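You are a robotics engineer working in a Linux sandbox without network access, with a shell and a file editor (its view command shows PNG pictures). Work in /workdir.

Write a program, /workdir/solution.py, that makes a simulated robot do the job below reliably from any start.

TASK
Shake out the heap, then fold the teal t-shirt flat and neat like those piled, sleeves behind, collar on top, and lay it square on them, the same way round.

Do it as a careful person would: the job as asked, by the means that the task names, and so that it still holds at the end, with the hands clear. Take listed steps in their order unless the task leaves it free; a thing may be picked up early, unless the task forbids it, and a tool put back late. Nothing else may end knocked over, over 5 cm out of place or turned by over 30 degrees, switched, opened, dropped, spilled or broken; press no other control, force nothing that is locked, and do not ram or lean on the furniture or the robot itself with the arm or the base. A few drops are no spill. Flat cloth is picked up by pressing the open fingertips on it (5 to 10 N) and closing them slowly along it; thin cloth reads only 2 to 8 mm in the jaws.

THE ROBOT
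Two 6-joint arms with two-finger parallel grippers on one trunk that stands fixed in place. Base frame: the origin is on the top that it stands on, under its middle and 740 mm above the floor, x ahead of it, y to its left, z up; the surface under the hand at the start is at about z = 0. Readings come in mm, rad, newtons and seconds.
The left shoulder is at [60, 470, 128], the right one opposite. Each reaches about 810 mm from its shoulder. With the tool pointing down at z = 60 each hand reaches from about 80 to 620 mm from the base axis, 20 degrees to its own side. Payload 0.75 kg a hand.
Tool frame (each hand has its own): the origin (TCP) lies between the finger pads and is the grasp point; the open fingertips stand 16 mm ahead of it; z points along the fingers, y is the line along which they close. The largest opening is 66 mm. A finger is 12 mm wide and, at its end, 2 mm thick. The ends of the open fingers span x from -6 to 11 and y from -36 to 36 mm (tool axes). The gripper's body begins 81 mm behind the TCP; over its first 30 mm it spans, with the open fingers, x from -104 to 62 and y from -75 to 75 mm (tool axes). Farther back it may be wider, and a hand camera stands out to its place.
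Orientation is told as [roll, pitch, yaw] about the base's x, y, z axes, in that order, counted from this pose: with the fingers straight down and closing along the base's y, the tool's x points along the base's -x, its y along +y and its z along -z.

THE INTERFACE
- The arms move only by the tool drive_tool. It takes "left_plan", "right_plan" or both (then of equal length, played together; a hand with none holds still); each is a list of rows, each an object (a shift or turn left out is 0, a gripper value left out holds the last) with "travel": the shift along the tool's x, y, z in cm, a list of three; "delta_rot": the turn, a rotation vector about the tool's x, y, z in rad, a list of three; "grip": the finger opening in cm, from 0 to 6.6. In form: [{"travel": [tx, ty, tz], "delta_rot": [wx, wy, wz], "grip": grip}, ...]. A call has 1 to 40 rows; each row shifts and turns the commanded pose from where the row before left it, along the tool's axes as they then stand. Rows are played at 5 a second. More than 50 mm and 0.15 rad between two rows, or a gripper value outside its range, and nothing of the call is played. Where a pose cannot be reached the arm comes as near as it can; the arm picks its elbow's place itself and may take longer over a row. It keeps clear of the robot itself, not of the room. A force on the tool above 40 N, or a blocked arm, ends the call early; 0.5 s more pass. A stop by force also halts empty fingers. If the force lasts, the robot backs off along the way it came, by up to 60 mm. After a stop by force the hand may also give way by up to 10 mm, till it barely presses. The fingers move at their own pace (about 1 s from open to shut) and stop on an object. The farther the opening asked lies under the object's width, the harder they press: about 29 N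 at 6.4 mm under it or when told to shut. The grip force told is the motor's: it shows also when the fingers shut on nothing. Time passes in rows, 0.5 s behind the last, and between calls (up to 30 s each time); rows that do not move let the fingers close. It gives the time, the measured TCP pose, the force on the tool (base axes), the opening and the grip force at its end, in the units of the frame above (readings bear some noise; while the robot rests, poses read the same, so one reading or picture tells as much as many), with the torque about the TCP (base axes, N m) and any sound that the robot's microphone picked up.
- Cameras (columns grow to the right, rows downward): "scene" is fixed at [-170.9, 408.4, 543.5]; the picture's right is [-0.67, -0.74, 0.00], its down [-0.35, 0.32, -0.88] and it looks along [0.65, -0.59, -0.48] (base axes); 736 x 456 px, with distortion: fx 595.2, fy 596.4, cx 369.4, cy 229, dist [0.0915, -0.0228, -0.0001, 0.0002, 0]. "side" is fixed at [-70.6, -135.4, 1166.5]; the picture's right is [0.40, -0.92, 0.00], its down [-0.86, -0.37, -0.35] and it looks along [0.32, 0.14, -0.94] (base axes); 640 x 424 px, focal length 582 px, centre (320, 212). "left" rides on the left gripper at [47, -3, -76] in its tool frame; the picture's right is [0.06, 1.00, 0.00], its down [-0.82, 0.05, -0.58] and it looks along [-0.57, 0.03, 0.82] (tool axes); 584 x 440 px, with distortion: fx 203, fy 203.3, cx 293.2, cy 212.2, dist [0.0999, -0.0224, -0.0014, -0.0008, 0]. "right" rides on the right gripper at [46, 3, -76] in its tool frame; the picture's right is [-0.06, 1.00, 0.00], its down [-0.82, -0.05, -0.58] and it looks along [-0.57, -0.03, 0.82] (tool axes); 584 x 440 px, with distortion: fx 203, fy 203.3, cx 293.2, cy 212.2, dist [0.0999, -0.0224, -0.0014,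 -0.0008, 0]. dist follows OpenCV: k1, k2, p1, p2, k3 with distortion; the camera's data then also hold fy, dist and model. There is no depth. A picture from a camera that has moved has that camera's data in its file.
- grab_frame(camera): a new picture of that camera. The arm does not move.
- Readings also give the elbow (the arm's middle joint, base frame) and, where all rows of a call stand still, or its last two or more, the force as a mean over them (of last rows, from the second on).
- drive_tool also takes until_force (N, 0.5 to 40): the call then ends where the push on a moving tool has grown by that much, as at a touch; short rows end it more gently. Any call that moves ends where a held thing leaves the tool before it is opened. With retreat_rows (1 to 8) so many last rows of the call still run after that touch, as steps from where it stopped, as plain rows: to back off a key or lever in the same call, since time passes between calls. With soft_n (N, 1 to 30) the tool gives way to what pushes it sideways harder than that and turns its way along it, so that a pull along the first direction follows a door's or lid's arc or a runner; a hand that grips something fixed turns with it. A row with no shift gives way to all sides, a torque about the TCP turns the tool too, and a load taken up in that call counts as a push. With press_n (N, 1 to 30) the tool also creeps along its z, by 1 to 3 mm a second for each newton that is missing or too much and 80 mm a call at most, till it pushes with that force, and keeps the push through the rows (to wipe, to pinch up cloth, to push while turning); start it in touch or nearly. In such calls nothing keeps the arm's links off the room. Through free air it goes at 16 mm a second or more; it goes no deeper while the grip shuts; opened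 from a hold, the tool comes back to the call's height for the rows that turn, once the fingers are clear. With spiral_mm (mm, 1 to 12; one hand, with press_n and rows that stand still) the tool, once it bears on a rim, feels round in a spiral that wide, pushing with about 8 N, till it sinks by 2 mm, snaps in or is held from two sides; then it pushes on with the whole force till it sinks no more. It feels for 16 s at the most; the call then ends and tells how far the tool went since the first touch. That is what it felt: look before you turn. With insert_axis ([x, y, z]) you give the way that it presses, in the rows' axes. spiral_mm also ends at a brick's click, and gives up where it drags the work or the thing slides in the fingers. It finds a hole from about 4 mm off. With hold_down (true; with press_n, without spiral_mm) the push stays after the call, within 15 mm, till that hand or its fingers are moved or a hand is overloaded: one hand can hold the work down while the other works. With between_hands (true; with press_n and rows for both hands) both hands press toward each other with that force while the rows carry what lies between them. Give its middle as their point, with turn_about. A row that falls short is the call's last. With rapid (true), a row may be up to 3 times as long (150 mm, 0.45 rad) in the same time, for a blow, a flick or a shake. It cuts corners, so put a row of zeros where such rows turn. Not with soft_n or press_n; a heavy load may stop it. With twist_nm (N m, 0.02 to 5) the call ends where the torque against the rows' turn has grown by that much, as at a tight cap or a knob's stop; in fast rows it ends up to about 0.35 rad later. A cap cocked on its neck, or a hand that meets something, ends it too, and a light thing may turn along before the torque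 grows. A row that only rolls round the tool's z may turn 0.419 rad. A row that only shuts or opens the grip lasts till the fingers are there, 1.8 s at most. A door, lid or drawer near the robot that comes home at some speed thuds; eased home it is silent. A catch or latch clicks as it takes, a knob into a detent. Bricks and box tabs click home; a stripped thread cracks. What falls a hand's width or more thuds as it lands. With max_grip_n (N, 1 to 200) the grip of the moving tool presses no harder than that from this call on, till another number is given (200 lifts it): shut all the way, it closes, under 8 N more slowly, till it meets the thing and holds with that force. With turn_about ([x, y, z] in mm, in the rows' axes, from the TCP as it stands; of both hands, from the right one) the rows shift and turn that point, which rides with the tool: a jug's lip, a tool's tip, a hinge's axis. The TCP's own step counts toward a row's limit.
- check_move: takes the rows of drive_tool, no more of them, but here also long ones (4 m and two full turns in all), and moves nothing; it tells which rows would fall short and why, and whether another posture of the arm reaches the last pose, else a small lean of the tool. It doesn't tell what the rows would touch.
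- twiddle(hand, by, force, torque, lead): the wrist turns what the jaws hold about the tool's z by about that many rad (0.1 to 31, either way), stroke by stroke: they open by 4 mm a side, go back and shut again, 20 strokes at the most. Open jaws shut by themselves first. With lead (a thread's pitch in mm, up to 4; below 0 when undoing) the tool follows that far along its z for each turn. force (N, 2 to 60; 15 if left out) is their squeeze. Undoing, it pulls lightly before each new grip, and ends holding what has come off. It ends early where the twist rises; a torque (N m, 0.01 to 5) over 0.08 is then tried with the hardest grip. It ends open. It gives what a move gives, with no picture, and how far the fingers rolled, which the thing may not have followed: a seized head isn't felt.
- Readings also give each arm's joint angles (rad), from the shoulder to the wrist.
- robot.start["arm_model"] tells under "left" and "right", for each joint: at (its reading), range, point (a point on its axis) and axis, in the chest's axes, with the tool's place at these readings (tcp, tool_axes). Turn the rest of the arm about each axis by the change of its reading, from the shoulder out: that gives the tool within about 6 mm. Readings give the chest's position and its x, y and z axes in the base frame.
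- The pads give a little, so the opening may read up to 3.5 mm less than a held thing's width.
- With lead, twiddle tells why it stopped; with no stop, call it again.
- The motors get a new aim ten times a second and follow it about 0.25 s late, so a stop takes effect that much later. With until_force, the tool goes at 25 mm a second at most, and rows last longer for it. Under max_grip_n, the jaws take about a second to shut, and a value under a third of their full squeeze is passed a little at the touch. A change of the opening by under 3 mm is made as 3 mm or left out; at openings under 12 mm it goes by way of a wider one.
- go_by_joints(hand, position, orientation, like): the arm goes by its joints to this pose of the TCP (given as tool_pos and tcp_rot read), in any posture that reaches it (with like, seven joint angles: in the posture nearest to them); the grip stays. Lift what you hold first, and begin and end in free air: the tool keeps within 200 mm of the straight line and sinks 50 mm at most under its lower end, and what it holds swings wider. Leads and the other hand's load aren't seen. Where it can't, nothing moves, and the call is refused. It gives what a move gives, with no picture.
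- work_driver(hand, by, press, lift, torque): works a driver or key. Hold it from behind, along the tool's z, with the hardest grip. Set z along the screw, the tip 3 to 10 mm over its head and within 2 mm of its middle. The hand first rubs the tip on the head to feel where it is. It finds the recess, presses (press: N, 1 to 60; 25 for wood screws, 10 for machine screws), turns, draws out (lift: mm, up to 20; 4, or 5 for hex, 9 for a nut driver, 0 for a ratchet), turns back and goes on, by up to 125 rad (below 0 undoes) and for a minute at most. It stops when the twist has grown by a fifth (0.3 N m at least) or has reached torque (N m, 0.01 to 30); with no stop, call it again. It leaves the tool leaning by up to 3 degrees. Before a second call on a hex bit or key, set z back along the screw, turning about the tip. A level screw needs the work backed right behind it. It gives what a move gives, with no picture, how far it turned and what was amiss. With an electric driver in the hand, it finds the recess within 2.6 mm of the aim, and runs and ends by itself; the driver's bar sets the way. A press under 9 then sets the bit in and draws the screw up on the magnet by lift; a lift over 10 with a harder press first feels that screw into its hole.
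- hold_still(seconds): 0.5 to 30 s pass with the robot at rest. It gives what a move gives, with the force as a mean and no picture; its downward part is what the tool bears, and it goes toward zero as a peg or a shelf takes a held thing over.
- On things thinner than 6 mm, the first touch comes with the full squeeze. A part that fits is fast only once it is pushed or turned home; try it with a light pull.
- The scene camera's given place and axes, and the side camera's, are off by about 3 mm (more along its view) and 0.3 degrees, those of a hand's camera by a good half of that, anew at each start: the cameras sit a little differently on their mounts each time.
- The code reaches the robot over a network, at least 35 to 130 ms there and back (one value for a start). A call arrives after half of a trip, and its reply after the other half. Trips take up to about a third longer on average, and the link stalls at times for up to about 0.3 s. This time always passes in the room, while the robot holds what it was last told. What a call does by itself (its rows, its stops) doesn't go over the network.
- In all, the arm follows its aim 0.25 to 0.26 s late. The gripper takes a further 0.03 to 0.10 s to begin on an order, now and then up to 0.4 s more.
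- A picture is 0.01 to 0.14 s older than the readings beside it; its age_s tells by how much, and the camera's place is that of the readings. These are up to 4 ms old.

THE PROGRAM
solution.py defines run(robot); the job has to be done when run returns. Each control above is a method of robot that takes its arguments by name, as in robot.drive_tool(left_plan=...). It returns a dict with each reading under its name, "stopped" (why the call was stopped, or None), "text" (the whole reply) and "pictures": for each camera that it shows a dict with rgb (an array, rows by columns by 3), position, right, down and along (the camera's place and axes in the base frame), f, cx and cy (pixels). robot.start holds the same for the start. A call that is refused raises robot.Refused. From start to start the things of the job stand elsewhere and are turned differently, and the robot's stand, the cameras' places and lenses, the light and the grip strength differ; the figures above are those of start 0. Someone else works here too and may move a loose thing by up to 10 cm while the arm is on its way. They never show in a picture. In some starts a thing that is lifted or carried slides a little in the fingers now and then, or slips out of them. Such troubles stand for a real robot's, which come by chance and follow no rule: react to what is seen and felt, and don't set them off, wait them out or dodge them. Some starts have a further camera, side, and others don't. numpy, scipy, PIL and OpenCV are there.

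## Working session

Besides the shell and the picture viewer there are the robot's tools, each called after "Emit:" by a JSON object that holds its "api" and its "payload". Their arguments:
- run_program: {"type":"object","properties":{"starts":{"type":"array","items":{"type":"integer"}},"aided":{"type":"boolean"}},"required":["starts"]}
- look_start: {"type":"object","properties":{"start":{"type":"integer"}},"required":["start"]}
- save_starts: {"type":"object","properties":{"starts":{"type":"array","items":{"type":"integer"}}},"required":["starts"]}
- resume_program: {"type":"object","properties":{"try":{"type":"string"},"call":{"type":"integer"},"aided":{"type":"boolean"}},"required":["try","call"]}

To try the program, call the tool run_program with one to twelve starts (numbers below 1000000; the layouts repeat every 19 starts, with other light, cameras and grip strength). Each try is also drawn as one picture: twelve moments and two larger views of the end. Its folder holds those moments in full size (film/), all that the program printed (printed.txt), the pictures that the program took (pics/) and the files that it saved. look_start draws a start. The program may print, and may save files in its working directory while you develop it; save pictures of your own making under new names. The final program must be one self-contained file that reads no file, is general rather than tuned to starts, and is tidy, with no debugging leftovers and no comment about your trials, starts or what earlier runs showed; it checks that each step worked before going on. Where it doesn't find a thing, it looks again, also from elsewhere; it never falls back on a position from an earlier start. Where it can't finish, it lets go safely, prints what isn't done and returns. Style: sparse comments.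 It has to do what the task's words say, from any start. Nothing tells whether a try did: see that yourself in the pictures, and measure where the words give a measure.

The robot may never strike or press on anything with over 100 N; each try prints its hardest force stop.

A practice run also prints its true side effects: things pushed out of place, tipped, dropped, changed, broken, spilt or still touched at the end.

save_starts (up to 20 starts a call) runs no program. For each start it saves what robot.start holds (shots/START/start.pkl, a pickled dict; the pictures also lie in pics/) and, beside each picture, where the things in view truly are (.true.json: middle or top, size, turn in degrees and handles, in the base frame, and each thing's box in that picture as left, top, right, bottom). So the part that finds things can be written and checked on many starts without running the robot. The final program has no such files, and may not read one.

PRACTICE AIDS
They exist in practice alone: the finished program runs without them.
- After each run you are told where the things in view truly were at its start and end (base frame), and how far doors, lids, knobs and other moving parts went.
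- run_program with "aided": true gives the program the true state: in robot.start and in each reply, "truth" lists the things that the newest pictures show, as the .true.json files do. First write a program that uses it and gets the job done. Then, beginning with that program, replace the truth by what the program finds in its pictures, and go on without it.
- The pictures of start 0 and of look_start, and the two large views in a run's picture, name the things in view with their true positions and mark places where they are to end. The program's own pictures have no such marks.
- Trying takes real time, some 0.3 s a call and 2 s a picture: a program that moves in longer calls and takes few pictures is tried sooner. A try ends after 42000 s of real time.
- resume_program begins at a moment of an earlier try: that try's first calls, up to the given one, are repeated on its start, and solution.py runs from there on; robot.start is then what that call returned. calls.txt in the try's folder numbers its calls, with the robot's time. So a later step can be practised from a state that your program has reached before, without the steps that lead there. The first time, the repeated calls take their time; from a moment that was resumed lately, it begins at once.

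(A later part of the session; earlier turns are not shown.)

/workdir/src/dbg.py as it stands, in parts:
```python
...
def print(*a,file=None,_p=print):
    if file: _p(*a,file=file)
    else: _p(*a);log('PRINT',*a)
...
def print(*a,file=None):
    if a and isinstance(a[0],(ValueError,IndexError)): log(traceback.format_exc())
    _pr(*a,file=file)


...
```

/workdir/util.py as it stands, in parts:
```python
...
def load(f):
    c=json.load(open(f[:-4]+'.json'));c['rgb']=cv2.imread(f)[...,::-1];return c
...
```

Emit:
{"api": "run_program", "payload": {"starts": [175,179,180,182,183,186,187,188,189,190,191,192]}}

```text
start 175: the program ran to its end; ended at 920 s after 554 calls; force stops 0; side effects: none; picture: runs/048_start175/film.png
truly, at the start (base frame, mm): teal t-shirt middle [248.0, -155.0, 32.0], its own corners (two of the hem, then the upper outer ends) [[174.0, -127.0, 1.0], [244.0, -149.0, 1.0], [254.0, -265.0, 1.0], [229.0, -62.0, 1.0]], the middle of its top edge [316.0, -209.0, 5.0], 20% lying open; folded teal t-shirt middle [301.0, -481.0, 31.0], turned -92.0 degrees; folded teal t-shirt middle [299.0, -481.0, 10.0], turned -95.0 degrees
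truly, at the end (base frame, mm): teal t-shirt middle [290.0, -479.0, 57.0], its own corners (two of the hem, then the upper outer ends) [[342.0, -442.0, 43.0], [358.0, -525.0, 43.0], [334.0, -439.0, 63.0], [300.0, -487.0, 51.0]], the middle of its top edge [407.0, -508.0, 43.0], 26% lying open; folded teal t-shirt middle [301.0, -481.0, 31.0], turned -92.0 degrees; folded teal t-shirt middle [299.0, -481.0, 10.0], turned -95.0 degrees
The shirt on the pile is not neat: it lies off the pile's middle

start 179: the program ran to its end; ended at 334 s after 219 calls; force stops 0; side effects: none; picture: runs/048_start179/film.png
truly, at the start (base frame, mm): teal t-shirt middle [275.0, -76.0, 32.0], its own corners (two of the hem, then the upper outer ends) [[323.0, -139.0, 1.0], [276.0, -84.0, 1.0], [328.0, 20.0, 1.0], [242.0, -165.0, 1.0]], the middle of its top edge [246.0, 6.0, 5.0], 21% lying open; folded teal t-shirt middle [493.0, 154.0, 31.0], turned 79.0 degrees; folded teal t-shirt middle [498.0, 152.0, 10.0], turned 76.0 degrees
truly, at the end (base frame, mm): teal t-shirt middle [513.0, 150.0, 59.0], its own corners (two of the hem, then the upper outer ends) [[438.0, 100.0, 50.0], [456.0, 206.0, 49.0], [499.0, 154.0, 69.0], [474.0, 192.0, 56.0]], the middle of its top edge [385.0, 179.0, 43.0], 29% lying open; folded teal t-shirt middle [493.0, 154.0, 31.0], turned 79.0 degrees; folded teal t-shirt middle [498.0, 152.0, 10.0], turned 76.0 degrees
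out of reach, approached as far as the arm can: row 1 (row 1: the arm would meet the robot's body
out of reach, approached as far as the arm can: row 2 (row 2: the arm would meet the robot's body

start 180: the program ran to its end; ended at 379 s after 243 calls; force stops 0; side effects: none; picture: runs/048_start180/film.png
truly, at the start (base frame, mm): teal t-shirt middle [280.0, 44.0, 32.0], its own corners (two of the hem, then the upper outer ends) [[307.0, 118.0, 1.0], [286.0, 49.0, 1.0], [170.0, 37.0, 1.0], [372.0, 64.0, 1.0]], the middle of its top edge [226.0, -24.0, 5.0], 20% lying open; folded teal t-shirt middle [50.0, 224.0, 31.0], turned 145.0 degrees; folded teal t-shirt middle [57.0, 218.0, 10.0], turned 143.0 degrees
truly, at the end (base frame, mm): teal t-shirt middle [73.0, 240.0, 58.0], its own corners (two of the hem, then the upper outer ends) [[36.0, 184.0, 46.0], [0.0, 219.0, 43.0], [64.0, 231.0, 70.0], [60.0, 231.0, 58.0]], the middle of its top edge [-9.0, 149.0, 43.0], 25% lying open; folded teal t-shirt middle [50.0, 224.0, 31.0], turned 145.0 degrees; folded teal t-shirt middle [57.0, 218.0, 10.0], turned 143.0 degrees

start 182: the program ran to its end; ended at 332 s after 222 calls; force stops 0; side effects: none; picture: runs/048_start182/film.png
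truly, at the start (base frame, mm): teal t-shirt middle [275.0, 33.0, 32.0], its own corners (two of the hem, then the upper outer ends) [[353.0, 46.0, 1.0], [282.0, 30.0, 1.0], [216.0, 127.0, 1.0], [337.0, -38.0, 1.0]], the middle of its top edge [189.0, 48.0, 5.0], 20% lying open; folded teal t-shirt middle [368.0, 384.0, 31.0], turned 110.0 degrees; folded teal t-shirt middle [370.0, 380.0, 10.0], turned 108.0 degrees
truly, at the end (base frame, mm): teal t-shirt middle [381.0, 380.0, 56.0], its own corners (two of the hem, then the upper outer ends) [[309.0, 277.0, 42.0], [325.0, 423.0, 44.0], [360.0, 323.0, 66.0], [315.0, 407.0, 43.0]], the middle of its top edge [255.0, 357.0, 36.0], 28% lying open; folded teal t-shirt middle [375.0, 386.0, 31.0], turned 110.0 degrees; folded teal t-shirt middle [377.0, 381.0, 10.0], turned 107.0 degrees

start 183: the program ran to its end; ended at 288 s after 209 calls; force stops 0; side effects: none; picture: runs/048_start183/film.png
truly, at the start (base frame, mm): teal t-shirt middle [279.0, -36.0, 32.0], its own corners (two of the hem, then the upper outer ends) [[350.0, 0.0, 1.0], [287.0, -36.0, 1.0], [194.0, 35.0, 1.0], [360.0, -84.0, 1.0]], the middle of its top edge [193.0, -49.0, 5.0], 21% lying open; folded teal t-shirt middle [249.0, 295.0, 31.0], turned 73.0 degrees; folded teal t-shirt middle [251.0, 291.0, 10.0], turned 70.0 degrees
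truly, at the end (base frame, mm): teal t-shirt middle [257.0, 291.0, 58.0], its own corners (two of the hem, then the upper outer ends) [[171.0, 259.0, 46.0], [235.0, 331.0, 43.0], [211.0, 266.0, 69.0], [212.0, 361.0, 43.0]], the middle of its top edge [135.0, 342.0, 40.0], 27% lying open; folded teal t-shirt middle [249.0, 295.0, 31.0], turned 73.0 degrees; folded teal t-shirt middle [251.0, 291.0, 10.0], turned 70.0 degrees

start 186: the program ran to its end; ended at 416 s after 248 calls; force stops 0; side effects: none; picture: runs/048_start186/film.png
truly, at the start (base frame, mm): teal t-shirt middle [223.0, 113.0, 32.0], its own corners (two of the hem, then the upper outer ends) [[263.0, 182.0, 1.0], [230.0, 117.0, 1.0], [114.0, 126.0, 1.0], [318.0, 117.0, 1.0]], the middle of its top edge [158.0, 56.0, 5.0], 21% lying open
truly, at the end (base frame, mm): teal t-shirt middle [-121.0, 286.0, 58.0], its own corners (two of the hem, then the upper outer ends) [[-102.0, 217.0, 43.0], [-164.0, 252.0, 43.0], [-123.0, 269.0, 67.0], [-123.0, 248.0, 43.0]], the middle of its top edge [-188.0, 174.0, 53.0], 25% lying open

start 187: the program ran to its end; ended at 273 s after 182 calls; force stops 0; side effects: none; picture: runs/048_start187/film.png
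truly, at the start (base frame, mm): teal t-shirt middle [211.0, -30.0, 32.0], its own corners (two of the hem, then the upper outer ends) [[260.0, -92.0, 1.0], [212.0, -37.0, 1.0], [264.0, 67.0, 1.0], [180.0, -119.0, 1.0]], the middle of its top edge [182.0, 52.0, 5.0], 21% lying open; folded teal t-shirt middle [421.0, 180.0, 31.0], turned 60.0 degrees; folded teal t-shirt middle [416.0, 173.0, 10.0], turned 57.0 degrees
truly, at the end (base frame, mm): teal t-shirt middle [434.0, 171.0, 56.0], its own corners (two of the hem, then the upper outer ends) [[322.0, 163.0, 62.0], [386.0, 271.0, 52.0], [408.0, 162.0, 54.0], [430.0, 224.0, 50.0]], the middle of its top edge [343.0, 239.0, 49.0], 27% lying open; folded teal t-shirt middle [421.0, 180.0, 31.0], turned 60.0 degrees; folded teal t-shirt middle [416.0, 173.0, 10.0], turned 57.0 degrees

start 188: the program ran to its end; ended at 307 s after 205 calls; force stops 0; side effects: none; picture: runs/048_start188/film.png
truly, at the start (base frame, mm): teal t-shirt middle [150.0, -70.0, 32.0], its own corners (two of the hem, then the upper outer ends) [[196.0, -134.0, 1.0], [150.0, -77.0, 1.0], [206.0, 25.0, 1.0], [114.0, -157.0, 1.0]], the middle of its top edge [124.0, 13.0, 5.0], 21% lying open; folded teal t-shirt middle [425.0, 170.0, 31.0], turned 51.0 degrees; folded teal t-shirt middle [420.0, 166.0, 10.0], turned 48.0 degrees
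truly, at the end (base frame, mm): teal t-shirt middle [432.0, 161.0, 58.0], its own corners (two of the hem, then the upper outer ends) [[347.0, 187.0, 44.0], [404.0, 227.0, 43.0], [377.0, 143.0, 65.0], [412.0, 212.0, 66.0]], the middle of its top edge [349.0, 254.0, 43.0], 27% lying open; folded teal t-shirt middle [425.0, 170.0, 31.0], turned 51.0 degrees; folded teal t-shirt middle [420.0, 166.0, 10.0], turned 48.0 degrees

start 189: the program ran to its end; ended at 599 s after 407 calls; force stops 0; side effects: none; picture: runs/048_start189/film.png
truly, at the start (base frame, mm): teal t-shirt middle [208.0, -134.0, 32.0], its own corners (two of the hem, then the upper outer ends) [[243.0, -205.0, 1.0], [207.0, -142.0, 1.0], [279.0, -50.0, 1.0], [159.0, -214.0, 1.0]], the middle of its top edge [196.0, -48.0, 5.0], 20% lying open; folded teal t-shirt middle [299.0, 149.0, 31.0], turned 68.0 degrees; folded teal t-shirt middle [300.0, 146.0, 10.0], turned 66.0 degrees
truly, at the end (base frame, mm): teal t-shirt middle [315.0, 137.0, 54.0], its own corners (two of the hem, then the upper outer ends) [[238.0, 58.0, 14.0], [291.0, 260.0, 49.0], [260.0, 123.0, 59.0], [275.0, 156.0, 49.0]], the middle of its top edge [191.0, 207.0, 45.0], 33% lying open; folded teal t-shirt middle [302.0, 150.0, 31.0], turned 68.0 degrees; folded teal t-shirt middle [302.0, 147.0, 10.0], turned 66.0 degrees
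the folded shirt is not square or not of the pile's size

start 190: the program ran to its end; ended at 682 s after 475 calls; force stops 0; side effects: none; picture: runs/048_start190/film.png
truly, at the start (base frame, mm): teal t-shirt middle [247.0, 31.0, 32.0], its own corners (two of the hem, then the upper outer ends) [[301.0, -27.0, 1.0], [249.0, 24.0, 1.0], [292.0, 132.0, 1.0], [223.0, -60.0, 1.0]], the middle of its top edge [212.0, 110.0, 5.0], 21% lying open; folded teal t-shirt middle [506.0, 256.0, 31.0], turned 69.0 degrees; folded teal t-shirt middle [508.0, 253.0, 10.0], turned 67.0 degrees
truly, at the end (base frame, mm): teal t-shirt middle [520.0, 244.0, 54.0], its own corners (two of the hem, then the upper outer ends) [[405.0, 205.0, 49.0], [484.0, 321.0, 48.0], [453.0, 220.0, 55.0], [503.0, 310.0, 51.0]], the middle of its top edge [407.0, 300.0, 43.0], 29% lying open; folded teal t-shirt middle [506.0, 256.0, 31.0], turned 70.0 degrees; folded teal t-shirt middle [508.0, 253.0, 10.0], turned 67.0 degrees
The shirt on the pile is not neat: its front is pleated
The shirt on the pile is not neat: something sticks out

start 191: the program ran to its end; ended at 299 s after 211 calls; force stops 0; side effects: none; picture: runs/048_start191/film.png
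truly, at the start (base frame, mm): teal t-shirt middle [254.0, -69.0, 32.0], its own corners (two of the hem, then the upper outer ends) [[315.0, -119.0, 1.0], [256.0, -76.0, 1.0], [284.0, 37.0, 1.0], [242.0, -163.0, 1.0]], the middle of its top edge [207.0, 4.0, 5.0], 20% lying open; folded teal t-shirt middle [520.0, 136.0, 31.0], turned 43.0 degrees; folded teal t-shirt middle [521.0, 134.0, 10.0], turned 41.0 degrees
truly, at the end (base frame, mm): teal t-shirt middle [535.0, 122.0, 55.0], its own corners (two of the hem, then the upper outer ends) [[455.0, 134.0, 54.0], [517.0, 189.0, 43.0], [472.0, 145.0, 55.0], [526.0, 181.0, 52.0]], the middle of its top edge [450.0, 219.0, 43.0], 28% lying open; folded teal t-shirt middle [520.0, 136.0, 31.0], turned 43.0 degrees

start 192: the program ran to its end; ended at 273 s after 185 calls; force stops 0; side effects: none; picture: runs/048_start192/film.png
truly, at the start (base frame, mm): teal t-shirt middle [236.0, -39.0, 32.0], its own corners (two of the hem, then the upper outer ends) [[309.0, -70.0, 1.0], [241.0, -46.0, 1.0], [236.0, 71.0, 1.0], [251.0, -133.0, 1.0]], the middle of its top edge [171.0, 18.0, 5.0], 21% lying open; folded teal t-shirt middle [473.0, 191.0, 31.0], turned 47.0 degrees; folded teal t-shirt middle [471.0, 187.0, 10.0], turned 45.0 degrees
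truly, at the end (base frame, mm): teal t-shirt middle [478.0, 172.0, 57.0], its own corners (two of the hem, then the upper outer ends) [[408.0, 209.0, 45.0], [452.0, 267.0, 43.0], [432.0, 126.0, 66.0], [471.0, 236.0, 71.0]], the middle of its top edge [399.0, 266.0, 43.0], 26% lying open; folded teal t-shirt middle [473.0, 191.0, 31.0], turned 48.0 degrees; folded teal t-shirt middle [471.0, 187.0, 10.0], turned 45.0 degrees
```

```bash
cd /workdir; for d in runs/048_*; do echo $d $(tail -1 $d/calls.txt | cut -c1-40); done
```

```text
runs/048_start175 554 920.1 s drive_tool
runs/048_start179 219 333.5 s drive_tool
runs/048_start180 243 378.5 s drive_tool
runs/048_start182 222 332.0 s drive_tool
runs/048_start183 209 287.7 s drive_tool
runs/048_start186 248 416.3 s drive_tool
runs/048_start187 182 273.3 s drive_tool
runs/048_start188 205 306.8 s drive_tool
runs/048_start189 407 598.8 s drive_tool
runs/048_start190 475 682.3 s drive_tool
runs/048_start191 211 299.4 s drive_tool
runs/048_start192 185 273.3 s drive_tool
```

```bash
cd /workdir; ls runs/048_start189 runs/048_start189/film; ls runs/048_start189/pics | tail -12; python - <<'E'
import numpy as np
D={175:([290,-479],[[342,-442],[358,-525],[334,-439],[300,-487]],[407,-508],[301,-481],-92),
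179:([513,150],[[438,100],[456,206],[499,154],[474,192]],[385,179],[493,154],79),
180:([73,240],[[36,184],[0,219],[64,231],[60,231]],[-9,149],[50,224],145),
182:([381,380],[[309,277],[325,423],[360,323],[315,407]],[255,357],[375,386],110),
183:([257,291],[[171,259],[235,331],[211,266],[212,361]],[135,342],[249,295],73),
187:([434,171],[[322,163],[386,271],[408,162],[430,224]],[343,239],[421,180],60),
188:([432,161],[[347,187],[404,227],[377,143],[412,212]],[349,254],[425,170],51),
189:([315,137],[[238,58],[291,260],[260,123],[275,156]],[191,207],[302,150],68),
190:([520,244],[[405,205],[484,321],[453,220],[503,310]],[407,300],[506,256],70),
191:([535,122],[[455,134],[517,189],[472,145],[526,181]],[450,219],[520,136],43),
192:([478,172],[[408,209],[452,267],[432,126],[471,236]],[399,266],[473,191],48)}
for k,(m,cs,c,p,t) in D.items():
    t=np.radians(t);r=np.array([np.cos(t),np.sin(t)]);u=np.array([-r[1],r[0]])
    f=lambda q:(int((np.array(q)-p)@u),int((np.array(q)-p)@r))
    print(k,'L',k%19,'middle',f(m),'collar',f(c),'corners',[f(q) for q in cs])
E
```

```text
runs/048_start189:
calls.txt
film
film.png
pics
printed.txt
solution.py

runs/048_start189/film:
00_0s.png
01_20s.png
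02_64s.png
03_87s.png
04_121s.png
05_157s.png
06_203s.png
07_258s.png
08_319s.png
09_394s.png
10_490s.png
11_599s.png
441_left.json
441_left.png
442_side.json
442_side.png
444_left.json
444_left.png
445_side.json
445_side.png
447_left.json
447_left.png
448_side.json
448_side.png
175 L 4 middle (-11, -1) collar (106, 23) corners [(39, -40), (58, 41), (31, -43), (0, 6)]
179 L 8 middle (-20, 0) collar (110, 3) corners [(43, -63), (46, 43), (-5, 1), (25, 33)]
180 L 9 middle (-26, -9) collar (95, 5) corners [(40, -11), (32, 38), (-13, -7), (-11, -4)]
182 L 11 middle (-3, -7) collar (122, 13) corners [(99, -79), (34, 51), (35, -54), (49, 40)]
183 L 12 middle (-8, -1) collar (122, 11) corners [(64, -57), (23, 30), (27, -38), (54, 52)]
187 L 16 middle (-15, -1) collar (97, 12) corners [(77, -64), (75, 61), (2, -22), (14, 42)]
188 L 17 middle (-11, -2) collar (111, 17) corners [(71, -35), (52, 31), (20, -51), (36, 24)]
189 L 18 middle (-16, -7) collar (124, 11) corners [(24, -109), (51, 97), (28, -40), (27, -4)]
190 L 0 middle (-17, -6) collar (108, 7) corners [(77, -82), (42, 53), (37, -51), (21, 49)]
191 L 1 middle (-20, 1) collar (108, 5) corners [(42, -48), (40, 33), (39, -28), (28, 35)]
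192 L 2 middle (-16, -10) collar (105, 6) corners [(60, -30), (66, 42), (-13, -75), (31, 32)]
```

View /workdir/runs/048_start189/film.png

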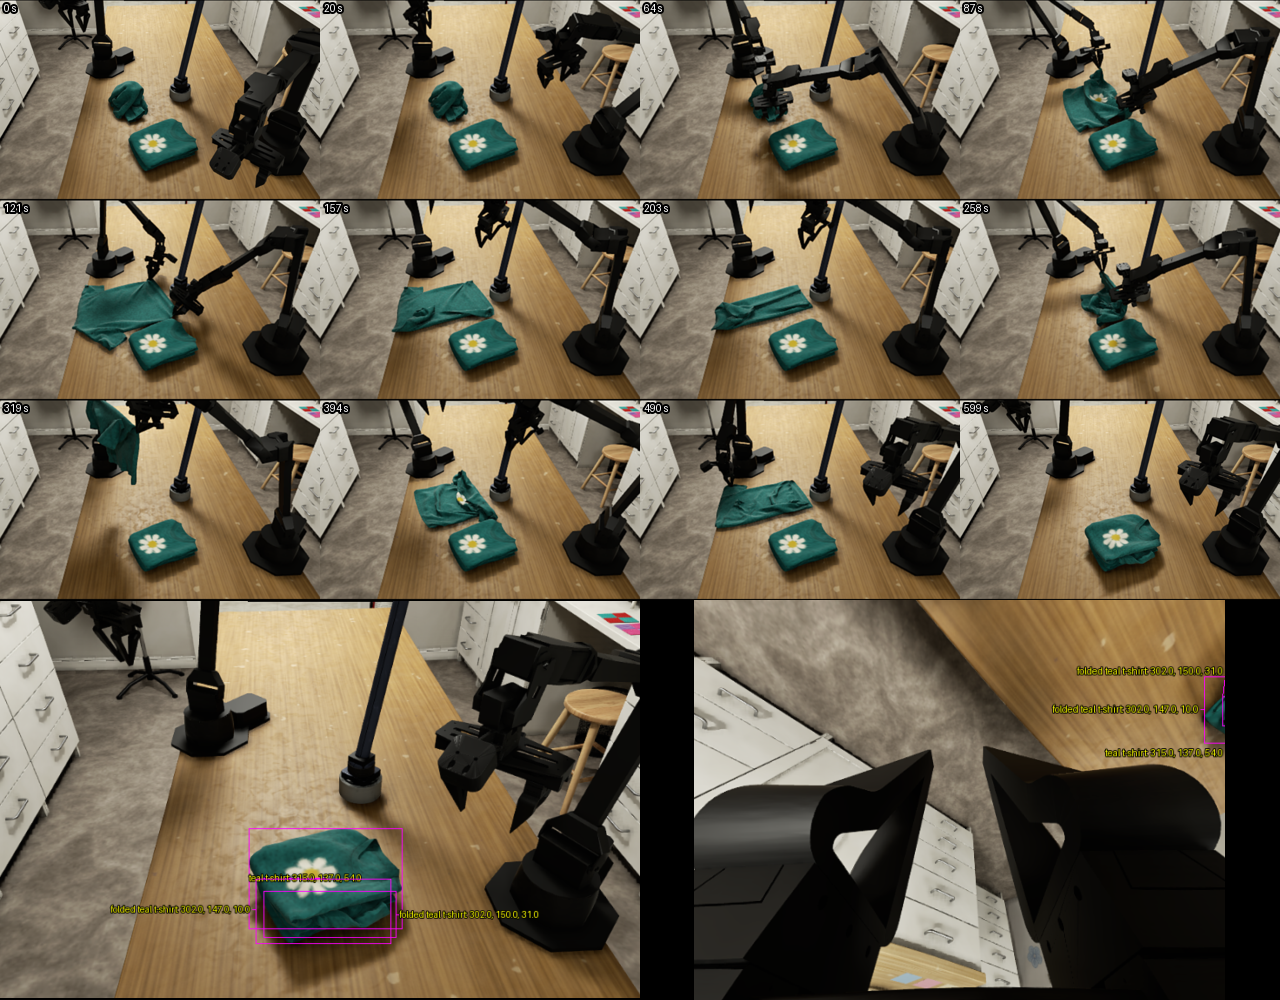

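```bash
cd /workdir; cat runs/048_start189/pics/447_left.json; echo; cat > fin48.py <<'E'
import cv2,json,glob,sys,numpy as np
P={175:(301,-481,-92),179:(493,154,79),180:(50,224,145),182:(375,386,110),183:(249,295,73),186:None,187:(421,180,60),188:(425,170,51),189:(302,150,68),190:(506,256,70),191:(520,136,43),192:(473,191,48)}
P[186]=tuple(map(float,sys.argv[2].split(','))) if len(sys.argv)>2 else (-128,270,152)
def rect(f,p,z,k=1.0,R=165):
    j=json.load(open(f[:-4]+'.json'));im=cv2.imread(f)
    t=np.radians(p[2]);r=np.array([np.cos(t),np.sin(t)]);u=np.array([-r[1],r[0]])
    a,b=np.meshgrid(np.arange(-R,R,1/k),np.arange(R,-R,-1/k))
    X=np.dstack([p[0]+a*r[0]+b*u[0],p[1]+a*r[1]+b*u[1],np.full(a.shape,z)])-j['position']
    x,y,w=(X@np.array(j[n]) for n in('right','down','along'));x/=w;y/=w
    d=j.get('dist',[0]*5);q=x*x+y*y;s=1+d[0]*q+d[1]*q*q
    o=cv2.remap(im,(x*s*j['f']+j['cx']).astype('f4'),(y*s*j.get('fy',j['f'])+j['cy']).astype('f4'),cv2.INTER_CUBIC)
    cv2.rectangle(o,(int((R-94.5)*k),int((R-114.5)*k)),(int((R+94.5)*k),int((R+114.5)*k)),(0,0,255),1)
    return o
out=[]
for s,p in P.items():
    fs=sorted(glob.glob(f'runs/048_start{s}/pics/*.png'))
    side=[f for f in fs if 'side' in f][-3:];hand=[f for f in fs if 'left' in f or 'right' in f][-3:]
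    o=rect({'s':side,'h':hand}[sys.argv[1][0]][int(sys.argv[1][1])],p,62,1.25)
    cv2.putText(o,str(s),(4,16),0,.6,(255,255,255),2);out.append(o)
cv2.imwrite('v/a.png',np.vstack([np.hstack(out[i:i+4]) for i in (0,4,8)]))
E
grep -h -o '"name[^}]*' shots/15/pics/000_side.true.json | head -3; python fin48.py h1; cp v/a.png v/h1.png; python fin48.py s0; cp v/a.png v/s0.png; python -c "
import json,glob
for f in glob.glob('shots/15/pics/*.true.json')+glob.glob('shots/34/pics/*.true.json'): print(f,str(json.load(open(f)))[:900])" | grep -o "folded[^}]*" | head -3
```

```text
{"position": [378.2, 327.7, 324.4], "right": [0.9373, -0.3473, -0.029], "down": [-0.1631, -0.5107, 0.8442], "along": [-0.308, -0.7865, -0.5353], "f": 203.0, "cx": 293.2, "cy": 212.2, "fy": 203.3, "dist": [0.0999, -0.0224, -0.0014, -0.0008, 0], "model": "radial", "age_s": 0.017}
"name": "teal t-shirt", "centre": [223.0, 113.0, 32.0], "corners": [[99.0, 138.0, 8.0], [132.0, 55.0, 2.0], [345.0, 118.0, 4.0], [321.0, 169.0, 4.0]], "top_z": 111.0, "own_corners": [[263.0, 182.0, 1.0], [230.0, 117.0, 1.0], [114.0, 126.0, 1.0], [318.0, 117.0, 1.0]], "lies_open": 0.21, "neck": [158.0, 56.0, 5.0], "box": [246, 191, 319, 293]
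```

View /workdir/v/h1.png

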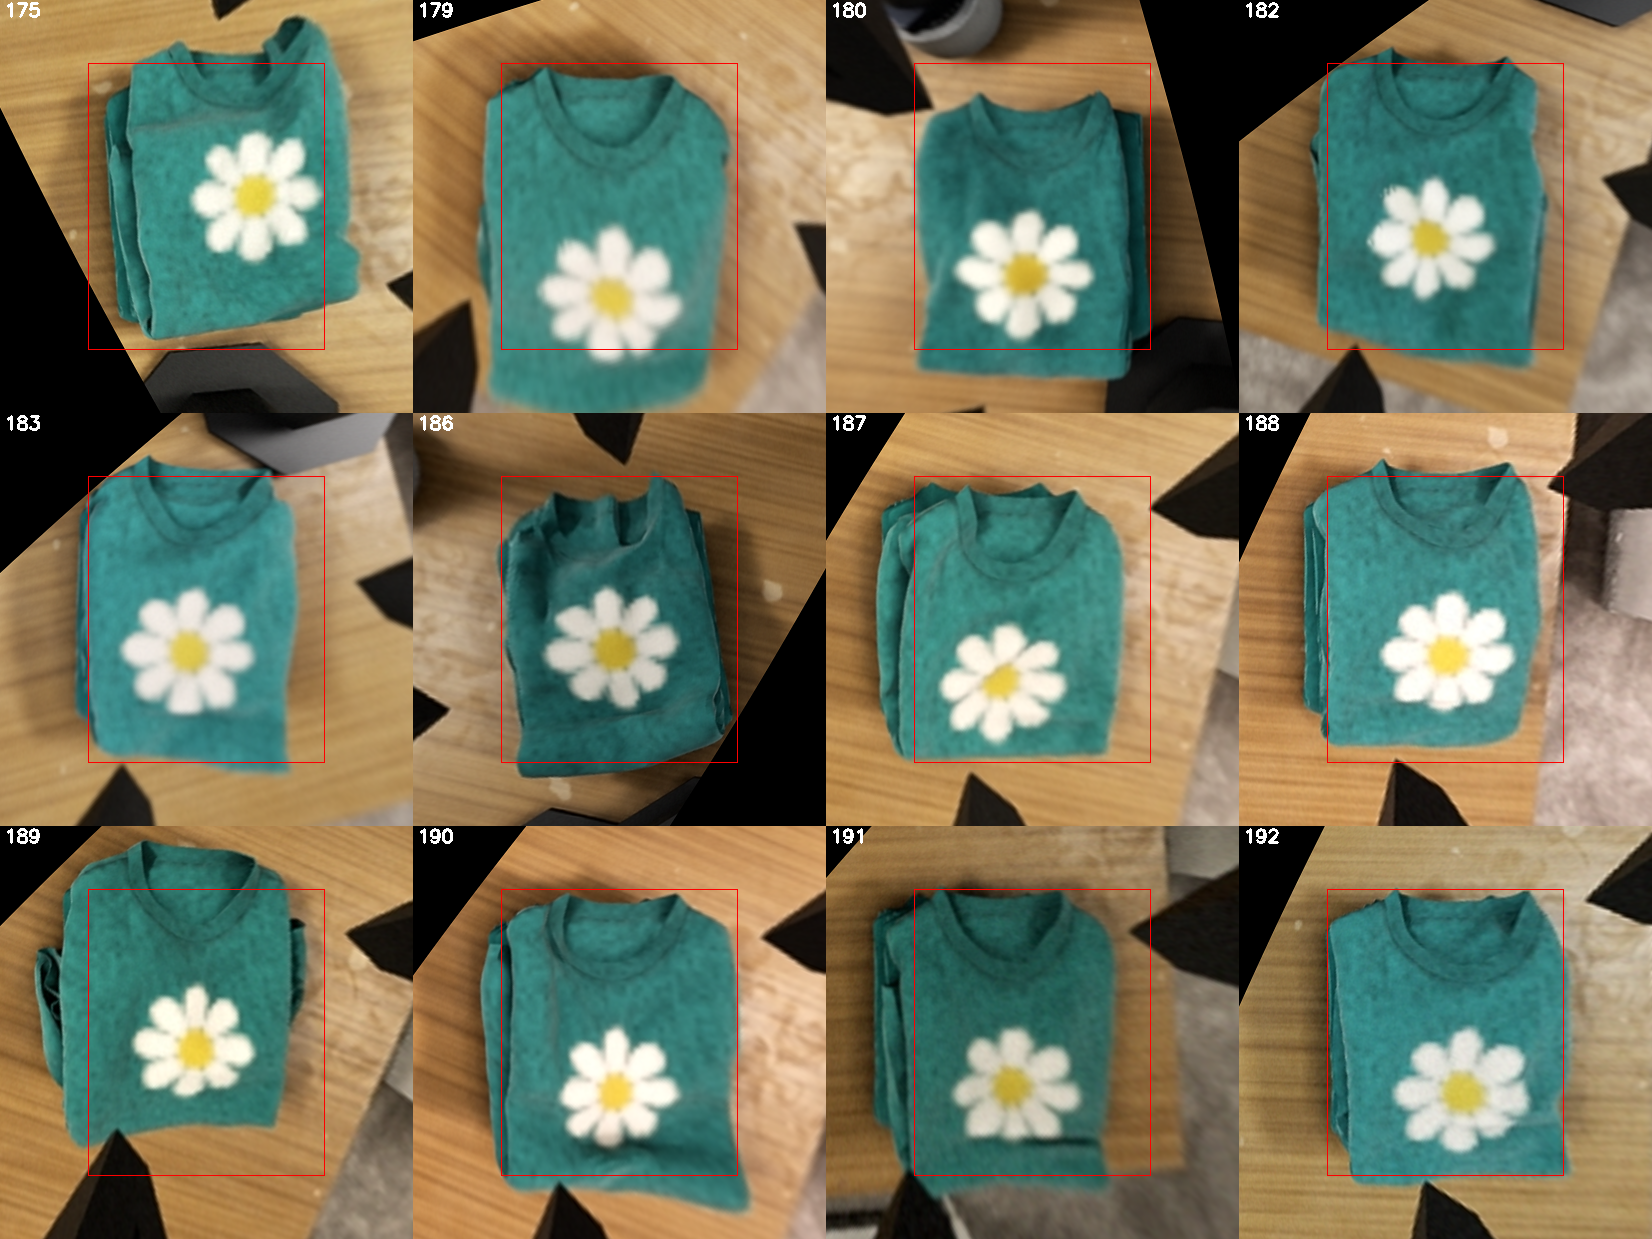

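View /workdir/v/s0.png

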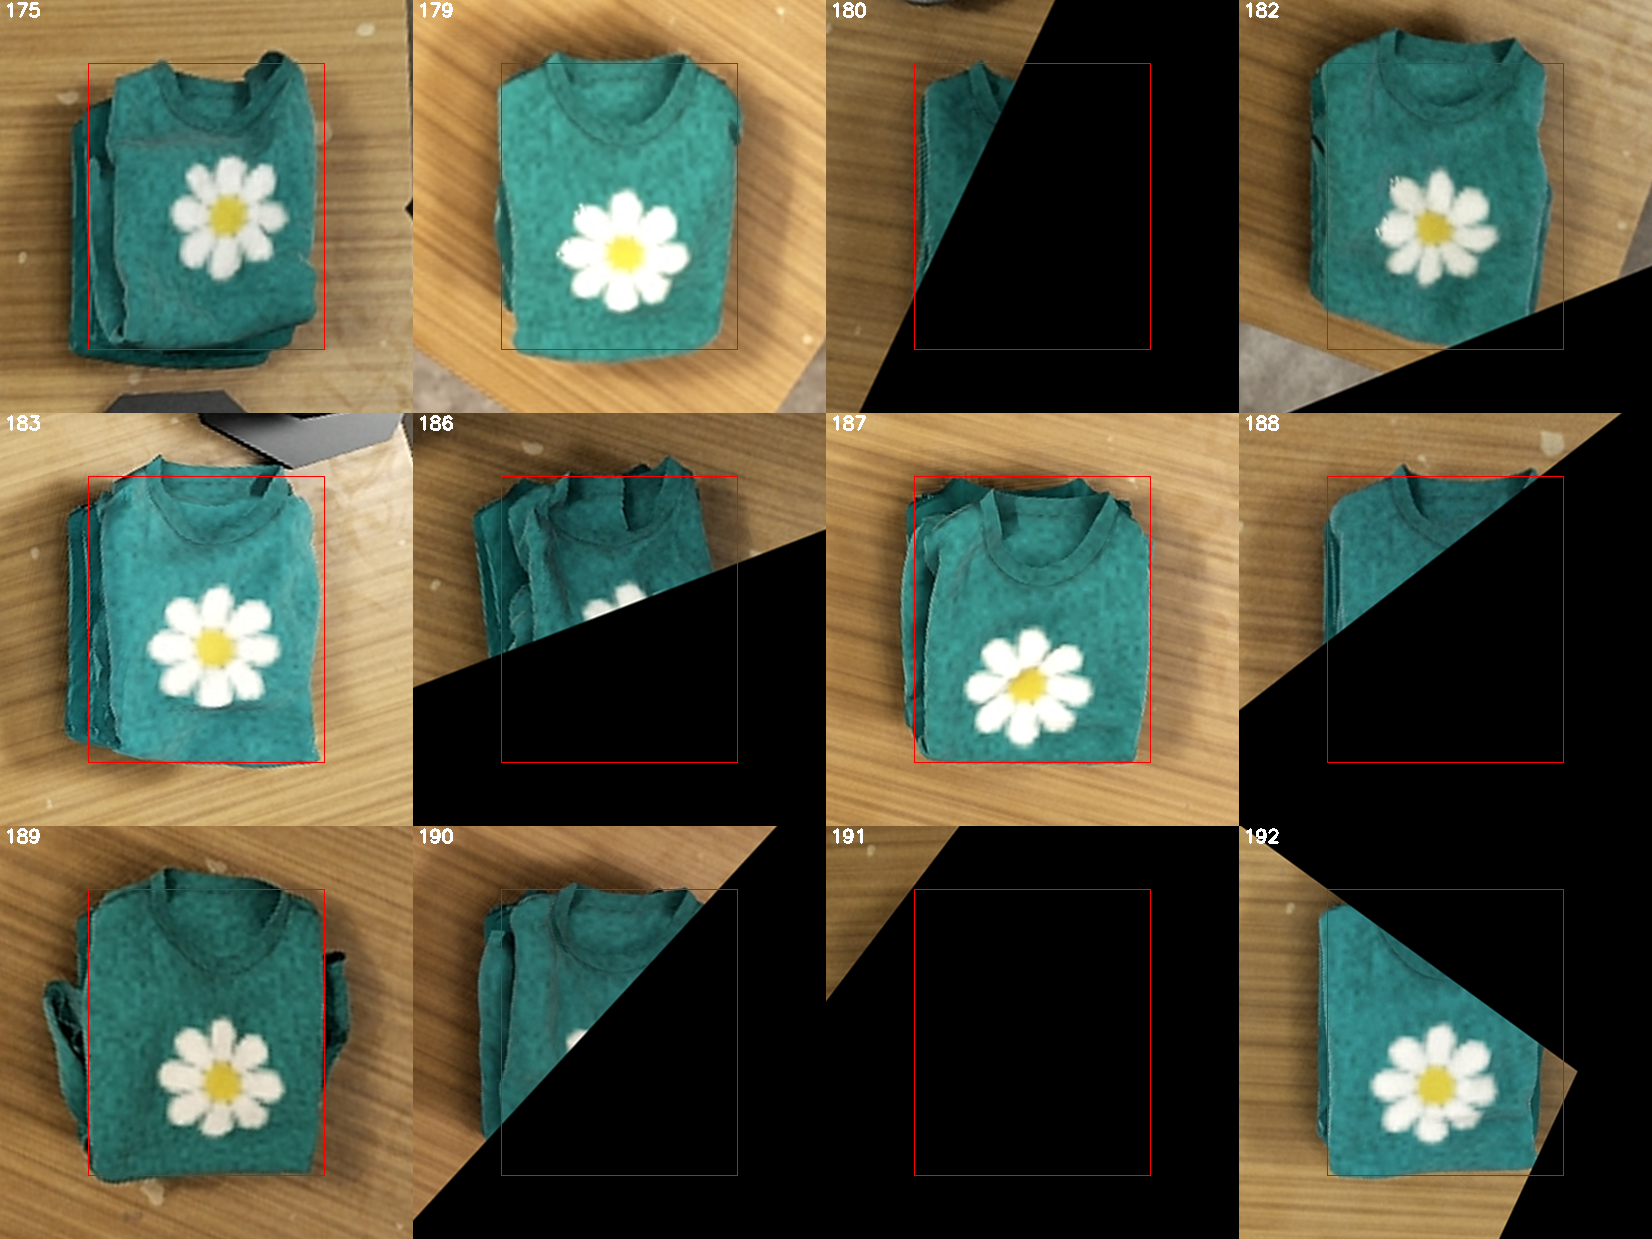

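```bash
cd /workdir; cat src/vision.py; grep -n "def borders" -A12 src/shapes.py; grep -n "def limit" -A4 src/job.py
```

```text
CELL = 2.0
MAP_X, MAP_Y = np.meshgrid(np.arange(800, -440, -CELL), np.arange(760, -760, -CELL), indexing="ij")
MAP_XY = np.stack([MAP_X, MAP_Y], -1)
WOOD = np.array([170.0, 131.0, 75.0])


def cells(points):
    """Map column and row of places on the table."""
    points = np.asarray(points, float)
    return np.stack([MAP_Y[0, 0] - points[..., 1], MAP_X[0, 0] - points[..., 0]], -1) / CELL


def places(pixels):
    pixels = np.asarray(pixels, float)
    return np.stack([MAP_X[0, 0] - CELL * pixels[..., 1], MAP_Y[0, 0] - CELL * pixels[..., 0]], -1)


def sample(field, points):
    u, v = np.moveaxis(cells(points), -1, 0)
    return ndimage.map_coordinates(field, [np.ravel(v), np.ravel(u)], output=float, order=1,
                                   mode="nearest").reshape(np.shape(u))


def morph(mask, operation, radius):
    size = 2 * int(round(radius / CELL)) + 1
    disc = cv2.getStructuringElement(cv2.MORPH_ELLIPSE, (size, size))
    return cv2.morphologyEx(mask.astype(np.uint8), operation, disc) > 0


def area(mask):
    return float(mask.sum()) * CELL**2


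def patches(mask, least):
    """The connected parts of mask that have at least that area, largest first."""
    labels, _ = ndimage.label(mask)
    sizes = np.bincount(labels.ravel())[1:] * CELL**2
    return [labels == k + 1 for k in np.argsort(-sizes) if sizes[k] >= least]


def hull(points):
    mask = np.zeros(MAP_X.shape, np.uint8)
    cv2.fillConvexPoly(mask, cv2.convexHull(np.round(cells(points)).astype(np.int32)), 1)
    return mask > 0


def depth_inside(mask):
    """The distance to mask's edge, below zero outside."""
    inside, outside = (cv2.distanceTransform(m.astype(np.uint8), cv2.DIST_L2, 0) for m in (mask, ~mask))
    return np.where(mask, inside - 0.5, 0.5 - outside) * CELL


def near(centre, radius):
    return np.hypot(MAP_X - centre[0], MAP_Y - centre[1]) < radius


def is_teal(rgb):
    r, g, b = np.moveaxis(rgb.astype(np.float32), -1, 0)
    return (g - r > 0.09 * (g + r) + 4) & (b > 0.4 * g) & (b < 1.4 * g)


def warmth(rgb):
    r, g, b = np.moveaxis(rgb.astype(np.float32), -1, 0)
    return (r - b) * (r >= g)


def wood_colour(rgb):
    """The median colour of the warmest part of a picture, or None if it shows little wood."""
    pixels = rgb[::3, ::3].reshape(-1, 3).astype(float)
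    pixels = pixels[(warmth(pixels) > 35) & (pixels.max(1) < 250)]
    if len(pixels) < 1500:
        return None
    share = warmth(pixels) / pixels[:, 0]
    return np.median(pixels[share >= np.median(share)], axis=0)


class View:
    """A picture with its camera's pose."""

    def __init__(self, picture, gains=1.0):
        self.rgb = np.clip(picture["rgb"] * gains, 0, 255).astype(np.uint8)
        self.position = np.array(picture["position"], float)
        self.axes = np.array([picture["right"], picture["down"], picture["along"]], float).T
        self.focal = np.array([picture["f"], picture.get("fy", picture["f"])], float)
        self.centre = np.array([picture["cx"], picture["cy"]], float)
        self.dist = picture.get("dist", [0.0] * 5)
        warm = warmth(self.rgb)
        self.wood_warmth = float(np.percentile(np.r_[warm[warm > 35], 100], 80))

    def moved(self, rotation, shift, mount=np.zeros(6)):
        view = object.__new__(View)
        view.__dict__.update(self.__dict__)
        view.position = rotation @ (self.position + self.axes @ mount[3:]) + shift
        view.axes = rotation @ self.axes @ turn(mount[:3])
        return view

    def remounted(self, mount):
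        return self.moved(np.eye(3), 0.0, mount)

    def project(self, points):
        d = (np.asarray(points, float) - self.position) @ self.axes
        depth = np.maximum(d[..., 2], 1e-3)
        x, y = d[..., 0] / depth, d[..., 1] / depth
        k1, k2, p1, p2, k3 = self.dist
        behind = x * x + y * y > 3.0
        r2 = np.minimum(x * x + y * y, 3.0)
        gain = 1 + r2 * (k1 + r2 * (k2 + r2 * k3))
        pixels = np.stack([x * gain + 2 * p1 * x * y + p2 * (r2 + 2 * x * x),
                           y * gain + 2 * p2 * x * y + p1 * (r2 + 2 * y * y)], -1) * self.focal + self.centre
        pixels[behind] = -99.0
        return pixels

    def plan(self, height=0.0, most_slant=1.6):
        """The picture laid on the map, true for things at that height. Black where unseen."""
        within = near(self.position, most_slant * (self.position[2] - height))
        pixels = np.full(MAP_XY.shape, -99, np.float32)
        pixels[within] = self.project(np.pad(MAP_XY[within], ((0, 0), (0, 1)), constant_values=height))
        inside = ((pixels > 1) & (pixels < np.array(self.rgb.shape[1::-1]) - 2)).all(-1)
        return cv2.remap(self.rgb, pixels, None, cv2.INTER_LINEAR) * inside[..., None]

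    def cast(self, points, height):
        """Where points appear on the plan for that height."""
        rays = np.asarray(points, float) - self.position
        return self.position[:2] + rays[..., :2] * (height - self.position[2]) / rays[..., 2:]

    def is_wood(self, plan, share=0.45):
        return warmth(plan) > share * self.wood_warmth


def grain(view, most_slant=1.6):
    """The fine pattern of the table top on the map, and where it is seen."""
    plan = view.plan(0.0, most_slant)
    wood = morph(view.is_wood(plan), cv2.MORPH_CLOSE, 10)
    weight = (morph(wood, cv2.MORPH_ERODE, 5) & ~morph(is_teal(plan), cv2.MORPH_DILATE, 12)).astype(np.float32)
    light = np.log(cv2.cvtColor(plan, cv2.COLOR_RGB2GRAY).astype(np.float32) + 5) * weight
    fine, coarse = (cv2.GaussianBlur(light, (0, 0), s) / (cv2.GaussianBlur(weight, (0, 0), s) + 1e-3) for s in (0.8, 5))
    return (fine - coarse) * weight, weight


def grain_matches(reference, view, search, half=22):
    """Pixels of view and the places on the table that they show."""
    pattern, seen = grain(view)
    usable = np.minimum(*(cv2.blur(m, (2 * half + 1,) * 2) for m in (seen, reference[1]))) > 0.75
    edge = half + search
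    here, there = [], []
    for v, u in np.argwhere(usable[edge:-edge:14, edge:-edge:14]) * 14 + edge:
        score = cv2.matchTemplate(reference[0][v - edge:v + edge + 1, u - edge:u + edge + 1],
                                  pattern[v - half:v + half + 1, u - half:u + half + 1], cv2.TM_CCOEFF_NORMED)
        j, i = np.unravel_index(score.argmax(), score.shape)
        if score[j, i] < 0.45 or min(i, j) == 0 or max(i, j) == 2 * search:
            continue
        s = score[j - 1:j + 2, i - 1:i + 2].astype(float)
        mixed = (s[0, 2] + s[2, 0] - s[0, 0] - s[2, 2]) / 4
        sharpness = np.array([[2 * s[1, 1] - s[1, 0] - s[1, 2], mixed], [mixed, 2 * s[1, 1] - s[0, 1] - s[2, 1]]])
        if np.linalg.eigvalsh(sharpness)[0] > 0.002:
            fraction = np.linalg.solve(sharpness, [(s[1, 2] - s[1, 0]) / 2, (s[2, 1] - s[0, 1]) / 2])
            here.append([u, v])
            there.append([u + i - search, v + j - search] + np.clip(fraction, -1, 1))
    if len(here) < 12:
        return None
    here, there = (np.pad(places(p), ((0, 0), (0, 1))) for p in (here, there))
    return view.project(here), there


def register(reference, view, searches, spread):
    """The change of view's pose that lays its table pattern on the reference, with the matches."""
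    mount, scale = np.zeros(6), np.repeat(spread, 3)

    def misfit(x):
        off = (view.remounted(x).project(points) - pixels).ravel() / tolerance
        return np.r_[tolerance * np.sign(off) * np.sqrt(np.log1p(off**2) * 20 / len(pixels)), x / scale]

    for search in searches:
        found = grain_matches(reference, view.remounted(mount), search)
        if found is None:
            return None
        pixels, points = found
        for tolerance in (8, 3, 1.5) if search > 4 else (1,):
            mount = least_squares(misfit, mount, x_scale=scale).x
    good = np.linalg.norm(view.remounted(mount).project(points) - pixels, axis=1) < 2.0
    if good.sum() < 12 or good.mean() < 0.6:
        return None
    return mount, pixels[good], points[good]


def hand_view(arm, view, joints, errors, mount):
    return view.moved(*arm.correction(joints, errors), mount)


def fit_arm(arm, samples):
    """Joint offsets and camera mount from pictures matched to the table."""
    spread = np.array([0.015, 0.008, 0.008, 0.05, 0.05, 0.05, 6, 6, 3, 0.004, 0.004, 0.004, 1.5, 1.5, 1.5])

    def misfit(x):
        parts = [(hand_view(arm, view, joints, x[:9], x[9:]).project(points) - pixels).ravel() / np.sqrt(len(pixels) / 6)
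                 for view, joints, pixels, points in samples]
        return np.concatenate(parts + [x / spread])

    x = least_squares(misfit, np.r_[arm.errors, arm.mount], x_scale=spread, loss="soft_l1").x
    arm.errors, arm.mount = x[:9], x[9:]


class Sight:
    """What several views together show at one height: cloth is what one sees teal and none sees as table."""

    def __init__(self, views, height, pile=None, most_slant=1.3):
        self.views, self.height, self.pile = views, height, pile
        teal, self.wood, self.white = (np.zeros(MAP_X.shape, bool) for _ in range(3))
        self.seen = near((0, 0), 60)
        for view in views:
            plan = view.plan(height, most_slant)
            clear = ~morph(hull(view.cast(pile.corners(), height)), cv2.MORPH_DILATE, 5) if pile else True
            green = is_teal(plan)
            print_ = prints(plan, green)
            teal |= (green | print_) & clear
            self.white |= print_ & clear
            for patch in patches(morph(view.is_wood(plan) & ~print_, cv2.MORPH_OPEN, 2), 1500):
                self.wood |= patch
            self.seen |= green | print_ | view.is_wood(plan, 0.2)
        self.seen |= self.wood
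        self.teal = morph(ndimage.binary_fill_holes(teal & ~self.wood), cv2.MORPH_OPEN, 4)
        self.cloth = (patches(self.teal, 5000) or [np.zeros_like(teal)])[0]
        self.points = MAP_XY[self.cloth]
        self.depth = depth_inside(self.cloth)

    def inward(self, place, distance):
        """The point that lies so much deeper in the cloth than place."""
        ring = np.array([heading(angle) for angle in np.arange(8) * np.pi / 4])
        return place + distance * unit(sample(self.depth, place + 12 * ring) @ ring)


def prints(plan, teal):
    """Where a plan shows the flower print: white petals on the cloth and what they enclose."""
    bright = plan.min(-1) > 2.2 * np.median(np.r_[plan[teal].min(-1), 30]) + 15
    found = np.zeros_like(teal)
    labels, _ = ndimage.label(ndimage.binary_fill_holes(morph(teal, cv2.MORPH_CLOSE, 2)) & ~teal)
    for k, box in enumerate(ndimage.find_objects(labels)):
        hole = labels[box] == k + 1
        if 200 < area(hole) < 12000 and bright[box][hole].mean() > 0.45:
            found[box] |= hole
    return found


class Eyes:
    """The cameras. Hand pictures are tied to one another by the grain of the table."""

    POSES = [(300, 260, 230, -0.9, -0.1, 0.2), (250, 170, 190, -2.0, 0.1, 0.2), (330, 160, 210, -2.3, -0.1, -0.25),
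             (150, 190, 190, -1.2, -0.25, 0.1), (200, 160, 200, 0.0, -0.3, -0.3), (300, 230, 340, -0.6, 0.25, -0.1),
             (140, 300, 280, -1.9, -0.2, -0.3), (360, 400, 300, 0.0, 0.2, 0.0)]

    def __init__(self, mover):
        self.mover = mover
        self.overhead = ["side"] if "side" in mover.reply["pictures"] else []
        self.atlas = None
        self.casts = {}

    def grab(self, camera):
        """A new view, with the camera's colour cast taken out by the colour of the table."""
        picture = self.mover.robot.grab_frame(camera=camera)["pictures"][camera]
        colours = self.casts.setdefault(camera, [])
        colour = wood_colour(picture["rgb"])
        if colour is not None:
            colours.append(colour)
        return View(picture, WOOD / np.median(colours or [WOOD], axis=0))

    def extend(self, view):
        pattern, seen = grain(view, 1.2)
        self.atlas = np.where(self.atlas[1] > 0, self.atlas[0], pattern), np.maximum(self.atlas[1], seen)

    def calibrate(self):
        """Measure how far each hand truly lies from its readings. Returns the views taken."""
        arms = self.mover.arms
        self.mover.go({arm: arm.route(at(arm.shoulder + [210, 30 * arm.side, 0], 300), yaw=0.3 * arm.side,
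                                      lean=UPRIGHT, grip=OPEN) for arm in arms})
        fixed = [self.grab(camera) for camera in self.overhead + ["scene"]]
        self.atlas = grain(fixed[0], 2.5)
        shots = {arm: [] for arm in arms}
        for x, y, z, yaw, *lean in self.POSES:
            self.mover.go({arm: [dict(tip=np.array([x, y * arm.side, z]), yaw=yaw * arm.side,
                                      lean=np.multiply(lean, [1, arm.side])), {}] for arm in arms})
            for arm in arms:
                shots[arm].append((self.grab(arm.name), arm.joints(*arm.reading)))
        for spread in ((0.08, 20.0), (0.015, 4.0)):
            views = []
            for arm in arms:
                samples = []
                for view, joints in shots[arm]:
                    guess = hand_view(arm, view, joints, arm.errors, arm.mount)
                    found = register(self.atlas, guess, (22, 8, 4), spread)
                    if found:
                        samples.append((view, joints, *found[1:]))
                        views.append(guess.remounted(found[0]))
                fit_arm(arm, samples)
        for view in views:
            self.extend(view)
        return fixed + (views or [hand_view(arm, *shot, arm.errors, arm.mount) for arm in arms for shot in shots[arm]])

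    def from_hand(self, arm):
        view = hand_view(arm, self.grab(arm.name), arm.joints(*arm.reading), arm.errors, arm.mount)
        found = register(self.atlas, view, (8, 4), (0.01, 3.0))
        if found:
            view = view.remounted(found[0])
            self.extend(view)
        return view

    def glance(self, arms):
        return [self.from_hand(arm) for arm in arms] + [self.grab(camera) for camera in self.overhead]

    def perch(self, arm, centre, height, back, swing):
        """Steps to a pose from which the hand's camera looks down on centre."""
        angle = arm.azimuth(centre) + swing * arm.side
        radius = np.clip(arm.distance(centre) - back, 190, 430)
        place = arm.shoulder[:2] + radius * heading(angle)
        place = unit(place) * max(norm(place), 210)
        tilt = np.arctan2(norm(centre - place) + 47, height + 92) - 0.15
        yaw = arm.azimuth(place) + wrap(bearing(centre - place) - arm.azimuth(place))
        rise = [dict(tip=at(arm.tip, 130))] if arm.tip[2] < 125 else []
        return rise, dict(tip=at(place, height), yaw=yaw, lean=unit(centre - place) * min(tilt, 0.6), grip=OPEN)

    def look(self, centre, arms=None, height=360.0, back=200.0, swing=0.0):
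        arms = arms or self.mover.arms
        poses = {arm: self.perch(arm, np.asarray(centre, float), height, back, swing) for arm in arms}
        if any(rise for rise, _ in poses.values()):
            self.mover.go({arm: rise for arm, (rise, _) in poses.items() if rise})
        self.mover.travel({arm: pose for arm, (_, pose) in poses.items()})
        self.mover.settle(arms)
        return self.glance(arms)
54:def borders(coords, low, high):
55-    """The median right and left border of a shape between two distances along its frame."""
56-    rows = [coords[(coords[:, 0] >= s) & (coords[:, 0] < s + 6), 1] for s in np.arange(low, high, 6)]
57-    ends = [(row.min(), row.max()) for row in rows if len(row)]
58-    if not ends:
59-        raise Setback("the cloth is not where it should be")
60-    return np.median(ends, axis=0)
61-
62-
63-def edges(sight, frame, side, rows):
64-    """At these distances along frame, how far to that side the cloth gives way to bare table; nan where it is hidden."""
65-    across = np.arange(24.0, 290.0, CELL)
66-    lines = frame.place(np.stack(np.meshgrid(rows, side * across, indexing="ij"), -1))
644:    def limit(self, tolerance):
645-        """A tolerance in mm, which grows with each fold that had to be begun anew."""
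646-        return tolerance + 4 * self.refolds
647-
648-    def strip_frame(self, frame):
```

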